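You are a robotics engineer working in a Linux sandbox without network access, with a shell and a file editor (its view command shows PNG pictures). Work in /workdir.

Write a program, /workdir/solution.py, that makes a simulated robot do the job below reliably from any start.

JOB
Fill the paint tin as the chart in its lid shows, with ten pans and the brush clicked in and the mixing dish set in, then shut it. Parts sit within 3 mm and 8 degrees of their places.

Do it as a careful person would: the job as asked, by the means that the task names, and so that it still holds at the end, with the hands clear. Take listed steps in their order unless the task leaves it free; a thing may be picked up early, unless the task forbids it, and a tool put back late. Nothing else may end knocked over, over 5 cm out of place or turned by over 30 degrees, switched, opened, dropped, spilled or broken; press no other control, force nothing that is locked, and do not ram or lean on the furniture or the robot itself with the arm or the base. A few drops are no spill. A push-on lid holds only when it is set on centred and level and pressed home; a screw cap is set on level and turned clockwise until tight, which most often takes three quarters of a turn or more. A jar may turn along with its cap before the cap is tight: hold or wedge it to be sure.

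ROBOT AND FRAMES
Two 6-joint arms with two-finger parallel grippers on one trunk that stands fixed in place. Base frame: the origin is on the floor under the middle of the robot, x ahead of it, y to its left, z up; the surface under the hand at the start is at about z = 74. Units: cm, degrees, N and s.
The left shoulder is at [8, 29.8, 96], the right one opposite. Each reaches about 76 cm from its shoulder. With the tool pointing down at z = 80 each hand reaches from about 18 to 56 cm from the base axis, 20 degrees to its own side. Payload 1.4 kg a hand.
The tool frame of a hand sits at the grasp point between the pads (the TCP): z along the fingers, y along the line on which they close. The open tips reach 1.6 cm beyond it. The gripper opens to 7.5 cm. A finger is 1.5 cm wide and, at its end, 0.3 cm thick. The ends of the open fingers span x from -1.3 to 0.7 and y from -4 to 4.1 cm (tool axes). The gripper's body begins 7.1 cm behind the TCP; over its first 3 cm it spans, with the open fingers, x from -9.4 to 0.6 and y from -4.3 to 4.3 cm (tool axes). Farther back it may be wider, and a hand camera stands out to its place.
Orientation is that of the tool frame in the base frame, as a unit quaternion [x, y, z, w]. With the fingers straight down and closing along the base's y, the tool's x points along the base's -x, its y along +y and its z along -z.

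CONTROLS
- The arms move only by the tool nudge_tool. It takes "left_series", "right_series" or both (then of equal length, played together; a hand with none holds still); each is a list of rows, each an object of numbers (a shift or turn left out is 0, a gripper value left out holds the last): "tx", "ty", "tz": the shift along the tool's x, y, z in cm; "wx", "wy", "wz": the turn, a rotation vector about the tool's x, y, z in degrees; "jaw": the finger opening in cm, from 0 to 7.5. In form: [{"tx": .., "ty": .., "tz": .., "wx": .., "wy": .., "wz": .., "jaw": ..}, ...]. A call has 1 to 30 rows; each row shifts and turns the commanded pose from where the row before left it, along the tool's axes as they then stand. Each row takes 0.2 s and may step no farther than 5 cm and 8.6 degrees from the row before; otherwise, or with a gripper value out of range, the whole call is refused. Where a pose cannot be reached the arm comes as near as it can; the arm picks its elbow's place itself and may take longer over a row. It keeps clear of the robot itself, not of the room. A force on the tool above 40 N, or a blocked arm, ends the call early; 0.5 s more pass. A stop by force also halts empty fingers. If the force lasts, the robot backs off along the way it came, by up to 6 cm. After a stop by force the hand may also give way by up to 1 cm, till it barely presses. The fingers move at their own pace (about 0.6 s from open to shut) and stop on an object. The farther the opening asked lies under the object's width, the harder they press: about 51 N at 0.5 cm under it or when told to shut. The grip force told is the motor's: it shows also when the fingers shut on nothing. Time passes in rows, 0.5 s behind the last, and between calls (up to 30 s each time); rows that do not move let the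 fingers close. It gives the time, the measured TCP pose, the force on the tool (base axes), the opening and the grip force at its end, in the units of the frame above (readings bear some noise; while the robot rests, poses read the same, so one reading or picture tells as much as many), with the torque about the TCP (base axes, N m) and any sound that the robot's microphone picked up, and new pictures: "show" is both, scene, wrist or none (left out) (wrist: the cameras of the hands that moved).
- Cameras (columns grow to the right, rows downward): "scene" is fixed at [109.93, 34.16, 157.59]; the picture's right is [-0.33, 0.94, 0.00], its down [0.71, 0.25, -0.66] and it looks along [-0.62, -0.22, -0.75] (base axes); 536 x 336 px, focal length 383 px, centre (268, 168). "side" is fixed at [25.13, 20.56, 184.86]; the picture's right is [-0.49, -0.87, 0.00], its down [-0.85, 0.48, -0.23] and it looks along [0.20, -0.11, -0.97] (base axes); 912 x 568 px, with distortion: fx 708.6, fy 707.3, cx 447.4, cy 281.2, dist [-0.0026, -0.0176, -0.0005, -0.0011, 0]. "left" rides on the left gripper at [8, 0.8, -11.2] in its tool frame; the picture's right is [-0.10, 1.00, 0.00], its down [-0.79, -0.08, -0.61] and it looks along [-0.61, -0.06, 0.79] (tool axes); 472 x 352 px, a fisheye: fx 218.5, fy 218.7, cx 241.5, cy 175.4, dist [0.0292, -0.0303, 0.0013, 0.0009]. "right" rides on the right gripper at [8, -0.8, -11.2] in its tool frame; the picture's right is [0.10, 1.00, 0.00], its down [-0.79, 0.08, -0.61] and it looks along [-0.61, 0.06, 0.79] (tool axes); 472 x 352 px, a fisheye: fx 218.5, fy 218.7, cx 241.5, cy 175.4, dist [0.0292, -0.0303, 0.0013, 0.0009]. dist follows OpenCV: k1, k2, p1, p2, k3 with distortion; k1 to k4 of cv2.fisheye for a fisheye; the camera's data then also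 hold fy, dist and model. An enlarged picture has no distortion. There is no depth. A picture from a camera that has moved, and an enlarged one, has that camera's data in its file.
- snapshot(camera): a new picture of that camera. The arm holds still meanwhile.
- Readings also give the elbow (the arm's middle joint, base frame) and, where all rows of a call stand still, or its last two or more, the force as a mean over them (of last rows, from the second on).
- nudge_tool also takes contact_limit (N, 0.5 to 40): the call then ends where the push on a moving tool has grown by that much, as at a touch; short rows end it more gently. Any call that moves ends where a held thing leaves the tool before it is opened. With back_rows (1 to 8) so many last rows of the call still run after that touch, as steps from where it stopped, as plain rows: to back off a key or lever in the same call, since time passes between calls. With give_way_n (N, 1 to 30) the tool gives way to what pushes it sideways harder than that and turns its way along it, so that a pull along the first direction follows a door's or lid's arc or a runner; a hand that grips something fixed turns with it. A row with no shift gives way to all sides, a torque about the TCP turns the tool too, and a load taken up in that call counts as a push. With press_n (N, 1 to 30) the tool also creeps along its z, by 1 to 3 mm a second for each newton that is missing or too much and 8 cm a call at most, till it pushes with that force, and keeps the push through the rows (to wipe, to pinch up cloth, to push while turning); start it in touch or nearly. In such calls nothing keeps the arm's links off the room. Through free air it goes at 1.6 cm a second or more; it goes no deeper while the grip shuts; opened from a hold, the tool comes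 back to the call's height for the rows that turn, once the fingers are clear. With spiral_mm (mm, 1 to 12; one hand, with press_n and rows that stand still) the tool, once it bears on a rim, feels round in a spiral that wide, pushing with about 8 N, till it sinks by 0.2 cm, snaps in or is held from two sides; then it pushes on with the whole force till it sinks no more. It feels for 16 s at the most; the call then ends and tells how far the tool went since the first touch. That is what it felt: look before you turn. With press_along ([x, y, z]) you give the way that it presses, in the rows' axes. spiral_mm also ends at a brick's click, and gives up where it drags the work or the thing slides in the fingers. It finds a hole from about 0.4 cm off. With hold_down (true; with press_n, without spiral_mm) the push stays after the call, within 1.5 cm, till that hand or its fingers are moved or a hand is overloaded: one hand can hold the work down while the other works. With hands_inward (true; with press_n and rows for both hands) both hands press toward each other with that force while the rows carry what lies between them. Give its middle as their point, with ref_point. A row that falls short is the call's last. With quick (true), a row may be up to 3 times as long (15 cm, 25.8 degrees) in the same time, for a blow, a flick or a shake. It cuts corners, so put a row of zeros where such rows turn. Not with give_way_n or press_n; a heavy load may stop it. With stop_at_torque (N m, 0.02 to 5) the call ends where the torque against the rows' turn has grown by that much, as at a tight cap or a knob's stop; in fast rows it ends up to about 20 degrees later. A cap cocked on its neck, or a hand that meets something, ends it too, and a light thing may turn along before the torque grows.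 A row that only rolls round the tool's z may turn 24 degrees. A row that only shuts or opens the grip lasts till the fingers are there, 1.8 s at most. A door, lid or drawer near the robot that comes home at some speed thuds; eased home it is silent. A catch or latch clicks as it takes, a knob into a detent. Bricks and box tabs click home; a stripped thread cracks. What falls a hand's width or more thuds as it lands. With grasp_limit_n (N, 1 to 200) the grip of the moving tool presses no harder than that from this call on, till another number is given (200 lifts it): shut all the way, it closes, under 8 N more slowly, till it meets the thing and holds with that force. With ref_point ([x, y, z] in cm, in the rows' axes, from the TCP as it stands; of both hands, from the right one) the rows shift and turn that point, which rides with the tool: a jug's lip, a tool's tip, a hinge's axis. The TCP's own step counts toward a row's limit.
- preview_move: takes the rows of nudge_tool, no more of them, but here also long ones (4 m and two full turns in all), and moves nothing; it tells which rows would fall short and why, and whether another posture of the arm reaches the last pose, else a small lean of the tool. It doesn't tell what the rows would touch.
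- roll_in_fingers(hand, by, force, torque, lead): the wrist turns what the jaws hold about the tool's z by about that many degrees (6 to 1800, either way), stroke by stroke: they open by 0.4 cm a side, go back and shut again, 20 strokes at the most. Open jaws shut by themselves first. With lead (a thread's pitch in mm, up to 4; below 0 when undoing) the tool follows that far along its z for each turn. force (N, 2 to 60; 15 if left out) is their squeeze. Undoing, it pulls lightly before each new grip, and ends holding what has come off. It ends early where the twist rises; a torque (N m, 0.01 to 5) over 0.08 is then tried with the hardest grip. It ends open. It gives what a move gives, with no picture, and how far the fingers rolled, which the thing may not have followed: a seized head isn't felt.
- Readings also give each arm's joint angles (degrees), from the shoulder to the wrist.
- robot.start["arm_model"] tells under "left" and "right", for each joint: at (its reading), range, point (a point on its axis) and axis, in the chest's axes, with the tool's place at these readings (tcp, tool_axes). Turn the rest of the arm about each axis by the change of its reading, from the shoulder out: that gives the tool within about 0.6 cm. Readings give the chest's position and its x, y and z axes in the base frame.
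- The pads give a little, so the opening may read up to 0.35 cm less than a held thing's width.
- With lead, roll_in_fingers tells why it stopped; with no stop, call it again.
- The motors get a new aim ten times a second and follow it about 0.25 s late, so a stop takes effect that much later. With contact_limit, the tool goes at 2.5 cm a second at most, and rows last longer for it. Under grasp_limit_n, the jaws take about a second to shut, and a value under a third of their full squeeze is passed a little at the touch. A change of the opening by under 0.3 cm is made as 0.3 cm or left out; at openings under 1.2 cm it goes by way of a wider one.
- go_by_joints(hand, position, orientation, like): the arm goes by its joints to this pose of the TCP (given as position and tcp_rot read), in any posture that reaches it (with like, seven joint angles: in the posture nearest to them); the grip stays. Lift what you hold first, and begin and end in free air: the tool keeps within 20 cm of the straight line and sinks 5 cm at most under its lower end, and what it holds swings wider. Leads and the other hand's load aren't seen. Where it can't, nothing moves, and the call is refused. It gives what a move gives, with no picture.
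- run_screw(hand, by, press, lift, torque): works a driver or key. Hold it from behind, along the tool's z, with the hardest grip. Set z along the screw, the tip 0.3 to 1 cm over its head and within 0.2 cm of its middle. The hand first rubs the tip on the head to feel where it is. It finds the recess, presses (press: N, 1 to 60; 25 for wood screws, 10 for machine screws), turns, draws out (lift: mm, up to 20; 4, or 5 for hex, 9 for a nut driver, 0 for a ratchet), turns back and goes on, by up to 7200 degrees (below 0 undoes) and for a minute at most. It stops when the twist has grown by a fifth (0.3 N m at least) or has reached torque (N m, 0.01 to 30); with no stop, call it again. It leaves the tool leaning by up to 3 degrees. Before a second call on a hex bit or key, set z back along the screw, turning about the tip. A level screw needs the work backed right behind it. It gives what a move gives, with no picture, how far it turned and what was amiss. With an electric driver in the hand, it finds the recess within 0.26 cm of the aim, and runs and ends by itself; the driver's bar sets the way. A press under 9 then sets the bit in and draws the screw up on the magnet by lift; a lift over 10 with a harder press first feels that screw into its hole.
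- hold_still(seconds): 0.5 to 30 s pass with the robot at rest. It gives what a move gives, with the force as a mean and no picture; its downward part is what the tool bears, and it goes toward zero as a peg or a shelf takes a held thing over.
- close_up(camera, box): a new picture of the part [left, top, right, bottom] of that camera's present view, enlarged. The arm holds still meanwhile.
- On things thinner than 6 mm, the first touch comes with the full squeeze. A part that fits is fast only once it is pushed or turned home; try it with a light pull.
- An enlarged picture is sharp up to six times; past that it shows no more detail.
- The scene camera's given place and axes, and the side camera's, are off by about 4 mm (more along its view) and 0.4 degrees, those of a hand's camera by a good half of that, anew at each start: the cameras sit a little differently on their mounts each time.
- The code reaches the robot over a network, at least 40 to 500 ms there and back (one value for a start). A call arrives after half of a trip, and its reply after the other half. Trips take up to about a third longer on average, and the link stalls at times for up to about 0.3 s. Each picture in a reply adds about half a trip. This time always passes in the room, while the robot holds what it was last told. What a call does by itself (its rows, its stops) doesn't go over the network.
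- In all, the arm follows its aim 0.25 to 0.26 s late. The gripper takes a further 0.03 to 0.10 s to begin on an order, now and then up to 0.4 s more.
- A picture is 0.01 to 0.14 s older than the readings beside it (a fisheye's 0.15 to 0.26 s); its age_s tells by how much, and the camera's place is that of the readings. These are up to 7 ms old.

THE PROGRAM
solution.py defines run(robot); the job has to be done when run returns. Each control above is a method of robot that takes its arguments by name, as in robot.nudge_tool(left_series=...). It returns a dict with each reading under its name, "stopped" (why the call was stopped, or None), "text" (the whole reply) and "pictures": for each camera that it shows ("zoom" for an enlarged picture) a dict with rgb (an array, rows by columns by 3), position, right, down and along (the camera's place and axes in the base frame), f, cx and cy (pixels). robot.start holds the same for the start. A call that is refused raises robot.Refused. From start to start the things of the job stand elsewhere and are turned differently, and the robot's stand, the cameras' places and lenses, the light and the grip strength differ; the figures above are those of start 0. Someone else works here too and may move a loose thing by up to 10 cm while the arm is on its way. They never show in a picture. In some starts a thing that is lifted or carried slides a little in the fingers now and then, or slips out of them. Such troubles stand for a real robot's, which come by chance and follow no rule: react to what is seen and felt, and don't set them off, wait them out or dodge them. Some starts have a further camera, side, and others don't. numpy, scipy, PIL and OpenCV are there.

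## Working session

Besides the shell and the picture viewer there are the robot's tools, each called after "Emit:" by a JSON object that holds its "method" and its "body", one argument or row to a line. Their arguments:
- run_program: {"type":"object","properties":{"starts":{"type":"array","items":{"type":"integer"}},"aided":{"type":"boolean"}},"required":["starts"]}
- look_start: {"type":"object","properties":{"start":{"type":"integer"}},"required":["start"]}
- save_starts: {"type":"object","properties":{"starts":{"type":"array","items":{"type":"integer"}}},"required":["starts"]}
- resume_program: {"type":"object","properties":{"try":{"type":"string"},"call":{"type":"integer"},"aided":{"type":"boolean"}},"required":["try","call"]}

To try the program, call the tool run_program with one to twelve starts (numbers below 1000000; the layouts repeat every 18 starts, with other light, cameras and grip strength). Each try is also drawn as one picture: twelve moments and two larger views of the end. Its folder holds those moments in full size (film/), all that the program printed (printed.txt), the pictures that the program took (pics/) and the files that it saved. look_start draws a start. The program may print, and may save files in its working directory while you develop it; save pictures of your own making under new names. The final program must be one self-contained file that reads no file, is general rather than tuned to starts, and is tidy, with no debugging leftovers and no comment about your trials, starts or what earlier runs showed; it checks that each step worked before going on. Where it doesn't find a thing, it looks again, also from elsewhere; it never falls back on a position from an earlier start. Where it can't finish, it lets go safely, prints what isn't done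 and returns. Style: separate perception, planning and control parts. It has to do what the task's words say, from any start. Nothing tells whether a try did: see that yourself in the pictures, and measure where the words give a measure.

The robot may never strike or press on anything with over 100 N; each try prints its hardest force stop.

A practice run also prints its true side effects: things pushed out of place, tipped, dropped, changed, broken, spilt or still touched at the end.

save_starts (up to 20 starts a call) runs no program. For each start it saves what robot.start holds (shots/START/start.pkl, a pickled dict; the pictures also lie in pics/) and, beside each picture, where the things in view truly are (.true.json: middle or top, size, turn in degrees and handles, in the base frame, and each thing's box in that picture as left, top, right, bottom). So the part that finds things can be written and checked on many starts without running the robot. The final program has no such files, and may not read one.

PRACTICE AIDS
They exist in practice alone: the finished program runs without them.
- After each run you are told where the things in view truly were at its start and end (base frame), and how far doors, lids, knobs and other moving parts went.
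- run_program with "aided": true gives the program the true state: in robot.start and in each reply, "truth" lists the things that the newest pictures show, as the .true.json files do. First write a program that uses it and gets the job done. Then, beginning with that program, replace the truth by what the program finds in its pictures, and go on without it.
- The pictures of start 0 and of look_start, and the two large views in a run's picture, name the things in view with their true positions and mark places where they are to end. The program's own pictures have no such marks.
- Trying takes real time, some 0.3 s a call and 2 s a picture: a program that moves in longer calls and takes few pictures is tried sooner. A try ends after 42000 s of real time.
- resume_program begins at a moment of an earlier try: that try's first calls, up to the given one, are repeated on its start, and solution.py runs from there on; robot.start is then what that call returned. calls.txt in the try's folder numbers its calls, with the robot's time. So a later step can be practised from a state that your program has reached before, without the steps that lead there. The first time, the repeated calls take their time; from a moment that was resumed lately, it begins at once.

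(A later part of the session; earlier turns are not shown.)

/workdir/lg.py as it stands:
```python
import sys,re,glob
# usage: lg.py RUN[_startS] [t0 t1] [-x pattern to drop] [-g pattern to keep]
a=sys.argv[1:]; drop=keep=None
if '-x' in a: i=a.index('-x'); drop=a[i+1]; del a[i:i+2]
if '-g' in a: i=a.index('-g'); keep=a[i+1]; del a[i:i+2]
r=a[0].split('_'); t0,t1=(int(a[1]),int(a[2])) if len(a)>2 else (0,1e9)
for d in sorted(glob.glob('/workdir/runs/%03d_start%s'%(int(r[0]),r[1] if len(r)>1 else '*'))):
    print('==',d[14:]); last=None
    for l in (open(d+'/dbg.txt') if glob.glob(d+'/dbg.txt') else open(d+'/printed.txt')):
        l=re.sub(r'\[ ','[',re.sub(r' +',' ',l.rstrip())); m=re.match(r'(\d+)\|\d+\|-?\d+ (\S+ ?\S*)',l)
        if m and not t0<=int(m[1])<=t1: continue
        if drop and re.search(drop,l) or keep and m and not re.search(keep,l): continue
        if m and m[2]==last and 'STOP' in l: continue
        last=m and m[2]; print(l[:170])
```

```bash
cd /workdir; python3 sm.py 37; python3 lg.py 37_8 | head -150
```

```text
037_start1 | [333 MISSING (brown black) ([0.71 0.71 0.  ] 69.48)] bru@421 .s red@578 ..RD.sp yel@684 .sp | 
037_start4 | bru@121 .s | 
037_start5 | bru@119 .sp | 
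037_start8 | [65 MISSING (dish) ([1.   0.03 0.  ] 74.82)] [225 FORCE] [232 FORCE] [292 FORCE] [344 FORCE] [351 FORCE] [355 FORCE] [376 FORCE] | 
== 037_start8
10|8|0 fingers 0.77 [0.03 -0.1 0.4 ]
16|14|1 fingers 0.82 [-0.1 0.17 0.59]
20|18|3 tin (1.00 352 [49.58 10.38 75.5 ] (yellow orange red pink purple blue teal green brown black))
24|22|5 tin (1.00 412 [48.82 7.81 76.12] (yellow orange red pink purple blue teal green brown black))
28|26|7 spot [58.21 24.5 75.2 ] 26.78 ((grey 1.00) (yellow 1.00))
28|27|8 spot [61.21 38.9 75.2 ] 22.10 ((purple 1.00) (red 0.99) (black 0.99))
28|28|9 spot [47.71 37.7 75.2 ] 7.48 ((purple 0.98) (green 0.58))
28|29|10 spot [69.31 34.7 75.2 ] 5.60 ((brush 0.91) (red 1.00) (black 0.94))
28|30|11 spot [33.91 17. 75.2 ] 5.46 ()
28|31|12 spot [49.21 46.7 75.2 ] 5.38 ((purple 0.99))
28|32|13 spot [73.51 41. 75.2 ] 5.15 ((brush 0.87))
28|33|14 spot [59.71 62.9 75.2 ] 5.10 ()
37|37|16 spot [53.36 -20.55 75.2 ] 12.31 ((pink 1.00) (blue 0.79) (blank 0.83) (blank 0.76))
37|38|17 spot [65.66 22.05 75.2 ] 8.34 ((yellow 0.93) (grey 0.92))
37|39|18 spot [57.56 -1.35 75.2 ] 8.24 ((blank 0.80) (blank 0.78) (blank 0.72))
37|40|19 spot [48.86 43.65 75.2 ] 5.06 ((purple 0.61))
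49|46|21 spot [54.06 -28.98 75.2 ] 23.97 ((blue 1.00) (teal 0.88) (blank 0.78))
49|47|22 spot [48.96 -14.58 75.2 ] 16.45 ((pink 0.99))
49|48|23 spot [65.16 -25.38 75.2 ] 13.12 ((teal 1.00) (brown 0.85))
49|49|24 spot [71.46 -9.18 75.2 ] 7.89 ((orange 0.81))
49|50|25 spot [19.56 -2.58 75.2 ] 6.63 ()
49|51|26 spot [30.66 18.12 75.2 ] 6.34 ()
49|52|27 spot [51.66 19.62 75.2 ] 5.46 ((yellow 0.69) (blank 0.74))
57|56|29 spot [66.4 -57.83 75.2 ] 7.44 ()
57|57|30 spot [30.1 -57.53 75.2 ] 6.74 ()
57|58|31 spot [46.9 -44.33 75.2 ] 5.28 ()
65|64|33 spot [53.46 42.96 75.2 ] 16.24 ((purple 0.99) (red 0.90) (black 0.84) (green 0.58))
65|64|33 MISSING (dish) ([1. 0.03 0. ] 74.82)
65|64|33 PART brush 0 brush [71.46 36.74 78.45]
71|67|34 hover brush ((brush 0.95) (black 1.00)) [1.22 1.09 -0.81 2.96 -0.03 -1.63]
71|67|34 plan 10.63 11 -28 0.90 True
76|69|35 aim (0.98 0.73 [69.91 35.61 77.47])
79|71|36 aim (0.94 0.49 [69.71 35.6 77.42])
84|75|37 astride (0.89 [0.55 0.01 -0.47] 3.41 [-6.6 -1.4 3. ])
93|80|38 aim (0.97 0.83 [69.61 35.58 77.45])
96|83|39 astride (0.89 [0.25 -0.15 -0.03] 1.32 [-0.6 -0.4 2. ])
98|84|39 gripped 0.00 36.70
102|87|39 PART brush 1 brush [70.27 35.64 77.6 ]
105|90|40 hover brush ((brush 0.93) (black 1.00)) [-0.56 0.26 0.06 -0.26 0. 0.92]
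105|90|40 plan 13.86 18 -28 0.90 True
109|92|41 aim (0.93 1.87 [70.4 35.39 77.61])
120|97|42 aim (0.93 1.85 [70.21 35.46 77.49])
123|99|43 aim (0.97 1.52 [69.9 35.38 77.53])
126|101|44 aim (0.94 0.51 [69.8 35.39 77.55])
129|104|45 astride (0.92 [0.17 -0.13 0.48] 0.60 [-3.2 -0.7 1.6])
135|108|46 aim (0.91 1.27 [69.66 35.36 77.51])
138|110|47 aim (0.89 0.76 [69.71 35.37 77.51])
145|115|48 astride (0.81 [0.12 -0.11 -0.48] 1.26 [-5.2 0. 1.9])
147|116|48 gripped 0.00 41.80
151|119|48 PART brush 2 brush [70.84 35.39 77.66]
155|122|49 hover brush ((brush 0.96) (black 0.99)) [-0.72 -0.83 -0.16 -0.42 0.01 1.89]
155|122|49 plan 16.80 4 -32 0.90 True
159|124|50 aim None
163|126|50 PART brush 3 brush [71.54 36.23 77.5 ]
166|129|51 hover brush ((brush 0.94) (black 0.97)) [0.65 1.07 0.37 0.96 0.01 -0.33]
166|129|51 plan 18.23 -3 -32 0.90 True
171|132|52 hover brush ((brush 0.92) (black 1.00)) [-0.22 -0.88 -0.31 1.92 -0.01 -1.14]
171|132|52 plan 18.42 4 -32 0.90 True
174|134|53 aim (0.97 3.26 [70.3 35.83 77.29])
180|137|54 aim (0.97 0.42 [70.11 35.84 77.23])
184|140|55 astride (0.96 [0.36 0.23 0.09] 1.72 [-3.1 -1.3 2.5])
185|141|55 gripped 0.00 41.60
190|144|55 PART brush 4 brush [71.12 36.01 77.55]
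198|147|56 hover brush ((black 0.94)) [0.43 0.65 0.17 -0.11 0. 0.18]
198|147|56 plan 19.68 4 32 0.90 False
202|149|57 aim (0.75 3.22 [70.02 35.52 78.05])
205|151|58 aim (0.98 1.45 [70.15 35.81 77.59])
208|153|59 aim (0.91 0.44 [70.18 35.67 77.37])
214|157|60 astride (0.95 [-0.09 0.04 -0.34] 0.17 [-9.2 -0.6 2.4])
215|158|60 gripped 0.00 41.70
220|161|60 PART brush 5 brush [70.72 35.36 77.76]
225|162|60 STOP nudge_tool stopped in row 20 (left hand): the force on the tool passed its limit () [-3. 73. 0. 30. 54. 102. 21.] (10.30 0.50 -2.10)
232|165|60 STOP go_by_joints stopped (left hand): the force on the tool passed its limit at 40 N (t () [-3. 74. 0. 30. 54. 111. 89.] (1.90 -0.30 -0.10)
232|166|61 hover brush ((brush 0.94)) [-1.82 -0.05 1.56 -2.79 -0.07 -2.18]
232|166|61 plan 16.72 25 -28 0.90 True
235|169|62 hover brush ((brush 0.94) (black 0.61)) [1.5 0.1 -1.51 0.69 0. 0.26]
235|169|62 plan 19.65 25 -32 0.90 True
240|171|63 aim (0.92 2.67 [70.2 35.29 77.63])
243|173|64 aim (0.92 0.18 [70.01 35.38 77.63])
250|178|65 astride (0.73 [0.29 0.03 -0.45] 2.09 [-10.1 0.2 3.7])
256|182|66 aim (0.94 1.38 [70.1 35.35 77.64])
259|184|67 aim (0.92 0.29 [70.1 35.33 77.57])
265|188|68 astride (0.74 [0.54 0.17 -0.43] 3.26 [-9.4 -0.4 3.6])
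274|193|69 aim (0.88 1.60 [70.34 35.3 77.7 ])
277|195|70 aim (0.91 0.11 [70.33 35.32 77.63])
281|198|71 astride (0.72 [0.04 -0.04 -0.46] 0.80 [-6.4 -0.7 3.1])
283|199|71 gripped 0.00 41.70
288|202|71 PART brush 6 brush [71.03 35.45 77.81]
292|204|71 STOP go_by_joints stopped (left hand): the force on the tool passed its limit at 40 N (t () [-12. 74. 0. 30. 48. 79. 81.] (-7.70 -0.90 -3.60)
292|205|72 hover brush () None
297|209|74 spot [58.96 37.55 75.2 ] 18.32 ((red 0.99) (black 0.96) (purple 0.94))
297|210|75 spot [71.86 25.85 75.2 ] 13.56 ((dish 0.96) (grey 1.00))
297|211|76 spot [64.06 23.75 75.2 ] 7.99 ((grey 1.00) (yellow 0.99))
297|212|77 spot [67.06 33.65 75.2 ] 6.45 ((brush 0.90) (black 1.00))
297|213|78 PART brush 7 brush [72.56 35.93 78.04]
306|216|79 hover brush ((brush 0.98) (black 0.86)) [0.06 -0.31 -0.34 -1.73 0. 2.76]
306|216|79 plan 23.78 18 32 0.90 False
310|218|80 aim (0.86 0.60 [72.52 36.34 77.87])
313|220|81 aim (0.92 0.27 [72.41 36.15 77.47])
317|223|82 astride (0.86 [0.53 0.09 0.3 ] 2.30 [-7.6 -0.9 2.3])
323|227|83 aim (0.91 1.48 [72.16 36.31 77.37])
328|230|84 aim (0.96 0.76 [72.07 36.18 77.49])
333|234|85 astride (0.88 [0.12 0.07 -0.34] 1.10 [-1.8 -0.1 2. ])
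335|235|85 gripped 0.00 39.10
340|238|85 PART brush 8 brush [72.49 36.23 77.68]
344|239|85 STOP nudge_tool stopped in row 10 (left hand): the force on the tool passed its limit () [-7. 74. 0. 32. 51. 81. -42.] (2.40 0.00 2.10)
355|244|85 STOP go_by_joints stopped (left hand): the force on the tool passed its limit at 40 N (t () [-7. 74. 0. 29. 49. 100. 89.] (-5.50 -0.30 -1.60)
355|245|86 hover brush ((black 0.99)) None
361|249|88 spot [58.93 37.1 75.2 ] 19.35 ((red 0.99) (purple 0.99) (black 0.97))
361|250|89 spot [72.43 25.7 75.2 ] 14.08 ((dish 0.97) (grey 1.00))
361|251|90 spot [64.33 23.6 75.2 ] 8.12 ((grey 1.00) (yellow 0.99))
361|252|91 spot [67.63 33.2 75.2 ] 7.04 ((brush 0.90) (black 0.99))
361|253|92 PART brush 9 brush [73.24 35.94 78.04]
369|256|93 hover brush ((brush 0.93) (black 0.98)) [-1.3 1.32 -1.53 2.58 0.08 0.16]
369|256|93 plan 23.48 -3 32 0.90 False
373|259|94 hover brush ((brush 0.94) (black 0.98)) [0.47 -0.13 0.05 1.19 0.01 -0.27]
373|259|94 plan 22.57 18 28 0.90 False
376|260|94 STOP nudge_tool stopped in row 6 (left hand): the force on the tool passed its limit a () [-7. 75. 0. 30. 51. 70. -88.] (-2.60 0.60 -0.60)
381|264|95 hover brush () None
387|268|97 spot [59.44 37.78 75.2 ] 20.23 ((red 0.99) (black 0.99) (purple 0.94))
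387|269|98 spot [73.84 27.28 75.2 ] 9.99 ()
387|270|99 spot [64.24 23.38 75.2 ] 7.68 ((grey 1.00) (yellow 0.99))
387|271|100 spot [66.94 33.28 75.2 ] 7.21 ((brush 0.88) (black 1.00))
```

```bash
cd /workdir; wc -l src/*.py; cat e.py
```

```text
   211 src/a_geom.py
   142 src/b_edges.py
   252 src/c_shapes.py
   104 src/d_find.py
   320 src/e_parts.py
    84 src/f_refit.py
    99 src/g_scene.py
   114 src/h_kin.py
   217 src/i_grasp.py
   109 src/j_lid.py
   193 src/m_arm.py
    96 src/n_hand.py
   133 src/p_survey.py
   343 src/q_parts.py
   135 src/r_lid.py
   125 src/w_run.py
    41 src/x0.py
     8 src/x1.py
    43 src/x2.py
  2769 total
def run(robot):
    hands, scene = make_hands(robot), Scene()
    take_stock(hands, scene)
    for name in ['brush']+['red','yellow']*int(abs(scene.fence[0][1])>.5): fill_seat(hands, scene, name)
```

```bash
cd /workdir; cat src/q_parts.py
```

```text
# =============================================================================
# Control: taking a part, seating it, putting it down
# =============================================================================

# Heights over the seat at which a pan meets the ribs, the brush meets its clips, and the brush rests in them.
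ON_RIBS, AT_CLIPS, IN_CLIPS = 0.35, 0.45, 0.12
BRUSH_DEPTH_LEFT = 0.14
CLICKS = ("snap", "click")


def best_hand(hands, scene, part):
    return min(hands, key=lambda hand: plan_grasp(hand.kin, scene, within_reach(hand.kin, scene, part))[0])


def hover_over(hand, scene, part):
    """Look at a part from above its best grasp. Gives the part, the grasp and whether it is direct; or None."""
    cost, grasp, _ = plan_grasp(hand.kin, scene, within_reach(hand.kin, scene, part))
    for _ in range(4):
        scene.forget(part)
        if not np.isfinite(cost):
            break
        planned = within_reach(hand.kin, scene, part).pose @ grasp.tool
        if not hand.go(shift(z=HOVER) @ planned, scene.fence, jaw=grasp.opening):
            scene.failures.append(planned)
        view = hand.zoom(part.position, 4.0 + part.half[1])
        seen = [other for other in find_parts(view, part.position) if other.apart(part.position) < 9.0]
        same = [other for other in seen if other.name == part.name
                or (part.name == "blank" or other.name == "blank" and not part.upright)
                and other.apart(part.position) < 2.5]
        found = min(same, key=lambda other: other.apart(part.position), default=None) or refit_lying(view, part)
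        dbg('hover', part.name, [(p.name, p.share) for p in seen], found and step_between(part.pose, found.pose))
        scene.absorb(seen)
        if found is None or not same and part.half is PAN_HALF and paint_name(view, found.pose) != part.name:
            scene.failures.append(planned)
            break
        part = found
        scene.forget(part)
        scene.loose.append(part)
        if scene.on_tin(part.position, 4.0):
            see_tin(hand, scene)
        cost, grasp, onward = plan_grasp(hand.kin, scene, within_reach(hand.kin, scene, part), near=hand.tool)
        dbg('plan', cost, grasp.tilt, grasp.lean, grasp.width, onward)
        gap = step_between(hand.tool, shift(z=HOVER) @ part.pose @ grasp.tool)
        if np.isfinite(hand.kin.strain(part.pose @ grasp.tool)) and length(gap[:3]) < 4.0 and length(gap[3:]) < 16.0:
            return part, grasp, onward
    return None


def approach(hand, part, grasp):
    """Bring the open fingers round a part. Gives the part as last seen; None if they do not get there."""
    hand.land(shift(z=1.2) @ part.pose @ grasp.tool, 1.5, jaw=grasp.opening)
    for looks in range(5):
        part = refit_lying(hand.zoom(part.position, 1.8 + part.half[1]), part)
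        dbg('take', part and (part.share, grasp.miss(part, hand.tool), step_between(part.pose @ grasp.tool, hand.tool)))
        if part is None or grasp.miss(part, hand.tool) < 1.1 + 0.25 * looks:
            return part
        if looks > 1 and grasp.miss(part, hand.tool) > 3.5:
            break
        for landings in range(7):
            if not hand.land(part.pose @ grasp.tool, 1.8) or grasp.miss(part, hand.tool) < 0.8 + 0.1 * landings:
                break
    return None


def approach_brush(hand, part, grasp):
    """Lower the open fingers astride the brush onto what it lies on. Gives the brush, or None."""
    def zoom():
        return hand.zoom(part.position, 1.5 + part.half[1])

    def miss():
        return grasp.miss(part, hand.sunk_to(part.pose @ grasp.tool))

    def height():
        return (hand.tool - part.pose @ grasp.tool)[2, 3] + BRUSH_DEPTH_LEFT

    for looks in range(6):
        for _ in range(4 if looks else 1):
            if not hand.aim(part.pose @ grasp.tool, 1.3 if looks else 2.0, jaw=grasp.opening):
                return None
            if miss() < 0.5 + 0.1 * looks:
                break
        part = refit_lying(zoom(), part)
        dbg('aim', part and (part.share, miss(), part.position))
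        if part is None:
            return None
        if looks and miss() < 0.7 + 0.1 * looks:
            hand.sink(height())
            hand.feel_down(2.0)
            view = zoom()
            part = refit_lying(view, part)
            dbg('astride', part and (part.share, (hand.tool - part.pose @ grasp.tool)[:3, 3], miss(), hand.force))
            if part is None:
                return None
            if height() < 0.5 and miss() < 2.0:
                return refit_brush_at_height(view, part.slid(view.position, max(height(), -0.7))) or part
            hand.relax()
            hand.sink(-1.5)
    return None


def lifts_tin(hand, scene, held):
    """Pull lightly at a part that is held in the tin. If the tin comes along, it is set back."""
    def height():
        see_tin(hand, scene, held)
        return np.array([hand.tool[2, 3], apply(inverse(scene.tin), hand.tool[:3, 3])[2]])

    before = height()
    hand.sink(-1.0)
    risen, freed = height() - before
    dbg('pull', risen, freed)
    if freed > 0.3 * risen:
        return False
    hand.sink(risen)
    return True


def take(hand, scene, part, grasp):
    """Close the fingers on a part and lift it. Gives the part in the tool's frame, or None."""
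    part, held = (approach_brush if part.name == "brush" else approach)(hand, part, grasp), None
    if part is not None:
        tool = hand.tool
        hand.grip(0.0)
        held = in_fingers(part, hand.tool if part.name == "brush" else tool)
        dbg('gripped', hand.jaw, hand.squeeze)
        if not grasp.width - 0.45 < hand.jaw < grasp.opening - 0.4:
            held = None
        elif scene.in_seat(part) and lifts_tin(hand, scene, held):
            held = None
            scene.seat(part.name)
        if held is None:
            hand.grip(grasp.opening)
    hand.sink(-1.0)
    hand.rise(HOVER - 1.0)
    return held


def see_held(hand, held, anew=False):
    """The held part as it now sits in the fingers; None if it is not to be made out."""
    view = hand.zoom(apply(hand.tool, held.position), 1.2 + held.half[1])
    part = refit_held(view, held.at(hand.tool @ held.pose), anew)
    dbg('held', part and (part.share, step_between(hand.tool @ held.pose, part.pose)))
    return part and part.at(inverse(hand.tool) @ part.pose)


def seat_error(scene, seat, held, tool):
    """How far a held part is from its seat, along the tin's axes; the worse of its two ends."""
    ends = np.array([[0, 1, 0], [0, -1, 0]]) * min(held.half[1], 2.0)
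    errors = apply(inverse(scene.tin) @ tool @ held.pose, ends) - apply(seat, ends)
    if held.name == "brush":
        errors *= [0.65, 0.7, 1.0]
    return np.abs(errors[:, :2]).max(), errors[:, 2].mean()


def line_up(hand, scene, seat, held, anew):
    """Hover so that lowering the shoulder alone brings the held part onto its seat.

    Gives the part as it was last seen in the fingers, and whether it is lined up.
    """
    entry = shift(z=AT_CLIPS if held.name == "brush" else ON_RIBS) @ seat

    def miss():
        return seat_error(scene, entry, held, hand.sunk_to(scene.tin @ entry @ inverse(held.pose)))[0]

    for landings in range(22):
        if not hand.aim(scene.tin @ entry @ inverse(held.pose), 1.2 if landings else 1.6):
            break
        allowed = 0.05 + 0.004 * landings
        dbg('line up', miss())
        if landings % 7 == 0 or miss() < allowed:
            held = see_held(hand, held, anew and landings == 0) if hand.holding else None
            if held is None or not see_tin(hand, scene, held):
                break
            if miss() < allowed + 0.015:
                return held, True
    return held, False


def press_home(hand, scene, point, most):
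    """Push into the tin ever harder, until a click is heard."""
    for force in range(6, most + 1, 5):
        if hand.heard(*CLICKS):
            return True
        if not hand.press(-scene.tin[:3, 2], apply(hand.tool, point), [force - 3, force - 1, force, force]):
            break
        dbg('press', force, hand.force, hand.sounds)
    return hand.heard(*CLICKS)


def hover_over_seat(hand, scene, held):
    """Bring a held part over its seat, wherever the tin has got to. Gives the seat, or None."""
    for moves in range(4):
        cost, seat = plan_seat(hand.kin, scene, held.name, inverse(held.pose))
        above = shift(z=HOVER - 1.0) @ scene.tin @ seat @ inverse(held.pose)
        gap = step_between(hand.tool, above)
        if not np.isfinite(cost) or not hand.holding:
            break
        if moves and length(gap[:3]) < 3.5 and length(gap[3:]) < 16.0:
            return seat
        hand.go(above, scene.fence)
        if not see_tin(hand, scene, held):
            hand.go(look_out(hand, scene.tin[:3, 3]), scene.fence)
            if not see_tin(hand, scene, held):
                break
    return None


def seat_part(hand, scene, held):
    """Bring a held part into its seat and let go. Gives whether it clicked; None if it is not in."""
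    seat = hover_over_seat(hand, scene, held)
    for attempt in range(7):
        if seat is None:
            break
        held, lined_up = line_up(hand, scene, seat, held, attempt % 3 == 2)
        if held is None:
            break
        if not lined_up:
            hand.rise(2.0)
            seat = hover_over_seat(hand, scene, held) if attempt < 2 else None
            continue
        dbg('TRUE0', *TRUE(hand, scene, held))
        hand.heard()
        hand.sink(seat_error(scene, seat, held, hand.tool)[1] + (0.7 if held.name == "brush" else 0.3))
        see_tin(hand, scene, held)
        dbg('TRUE1', *TRUE(hand, scene, held))
        aside, height = seat_error(scene, seat, held, hand.tool)
        if held.name == "brush" and height < 0.45:
            dbg('on clips', aside, height)
            resting = held.at(hand.tool @ held.pose).slid((hand.tool @ hand.mount)[:3, 3], IN_CLIPS - height)
            held = held.at(inverse(hand.tool) @ resting.pose)
            aside, height = seat_error(scene, seat, held, hand.tool)
        dbg('sunk', aside, height, hand.force, hand.sounds)
        clicked = hand.heard(*CLICKS)
        if clicked or aside < 0.16 and height < 0.3 or aside < 0.1:
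            clicked = clicked or press_home(hand, scene, held.position, 6 if held.name == "dish" else 26)
            hand.let_go(0.45 if held.name == "brush" else 0.6)
            return clicked
        hand.relax()
        hand.sink(-2.0)
    return None


def is_seated(hand, scene, name):
    """Whether a part is seen in its seat."""
    seat = scene.tin @ scene.seats[name]
    part = Part(name, seat @ shift(z=0.08))
    part = refit_seated(hand.zoom(part.position, 1.8 + part.half[1]), part)
    error = None if part is None else step_between(seat, part.pose)
    dbg('seated', name, part and (part.share, error))
    return part is not None and np.abs(error[:2]).max() < 0.45 and abs(error[5]) < 7.0


def poke(hands, scene, point, see, tolerance):
    """Press on a point of the tin with the shut fingertips. see(hand) measures the tin anew.

    Gives whether a click was heard.
    """
    index, poses = plan_poke([hand.kin for hand in hands], scene, [[point + UP * HOVER, point]])
    hand = hands[index]
    hand.go(scene.tin @ poses[0], scene.fence, jaw=0.0)
    hand.heard()
    see(hand)
    for landings in range(10):
        if not hand.aim(scene.tin @ poses[1], 0.9) or not see(hand):
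            break
        miss = length((inverse(scene.tin) @ hand.sunk_to(scene.tin @ poses[1]) - poses[1])[:2, 3])
        dbg('poke', miss)
        if miss < tolerance:
            hand.feel_down(2.5)
            clicked = press_home(hand, scene, [0, 0, TIP_Z], 41)
            hand.relax()
            hand.rise(HOVER)
            return clicked
    hand.rise(HOVER - 1.0)
    return hand.heard(*CLICKS)


def click_in(hands, scene, name):
    """Press from above on a part that lies in its seat, until it clicks. Gives whether it did."""
    part = Part(name, scene.seats[name])
    for offset in (-0.9, -2.4, 0.6) if name == "brush" else (0.0, 0.6, -0.6):
        point = apply(part.pose, [0, offset, 0]) + UP * (part.half[2] + 0.15)
        if poke(hands, scene, point, lambda hand: see_tin(hand, scene), 0.2 if name == "brush" else 0.3):
            return True
    return False


def set_down(hand, scene, held, holds):
    """Put a held part down on a bare place from where it can be taken better."""
    seen = []
    for lie, hold in plan_set_downs(hand.kin, [hand.kin, hand.partner.kin], scene, held.name, holds):
        beside = [shift(z=HOVER) @ lie @ shift(x=side * held.half[1]) @ hold for side in (-1.2, 1.2)]
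        hand.go(min(beside, key=hand.kin.strain), scene.fence)
        view = hand.look()
        cover_solid(view, apply(hand.tool, held.corners), 0.4)
        seen.append((clutter(view, held.at(lie)), lie, hold))
        dbg('clutter', seen[-1][0], lie[:3, 3])
        if seen[-1][0] < 0.3 or not hand.holding:
            break
    _, lie, hold = min(seen, key=lambda option: option[0])
    hand.go(shift(z=HOVER) @ lie @ hold, scene.fence)
    if not hand.holding:
        return
    hand.land(shift(z=-3.0) @ hand.command, 1.2)
    hand.feel_down(5.0)
    place = hand.tool @ inverse(hold)
    dbg('set down', place[:3, 3], hand.force)
    hand.let_go(1.6)
    scene.loose.append(held.at(place))


def place_part(hands, scene, part, name):
    """One attempt to bring the part that is wanted, or one that may be it, to its seat or nearer to it."""
    hand = best_hand(hands, scene, part)
    plan = hover_over(hand, scene, part)
    if plan is None:
        search_near(hand, scene, part.name, part.position)
        return
    part, grasp, direct = plan
    if part.name not in (name, "blank"):
        return
    held = take(hand, scene, part, grasp)
    if held is None:
        scene.failures.append(part.pose @ grasp.tool)
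        return
    scene.forget(part)
    scene.searches[part.name] = 0
    if part.name == "brush" and scene.rest is None:
        scene.rest = part.position
    clicked = seat_part(hand, scene, held) if direct else None
    if clicked is not None:
        seen = see_tin(hand, scene) and is_seated(hand, scene, part.name)
        if seen and not clicked and part.name != "dish":
            clicked = click_in(hands, scene, part.name)
        dbg('DONE', part.name, seen, clicked)
        if clicked or seen and part.name == "dish":
            scene.seat(part.name)
            return
    elif hand.holding:
        hand.rise(2.0)
        set_down(hand, scene, held, [inverse(held.pose)] if part.upright else righting_holds(grasp))
    if scene.get(part.name) is None:
        scene.lost_at[part.name] = hand.tool[:3, 3]
        search_near(hand, scene, part.name, hand.tool[:3, 3])
```

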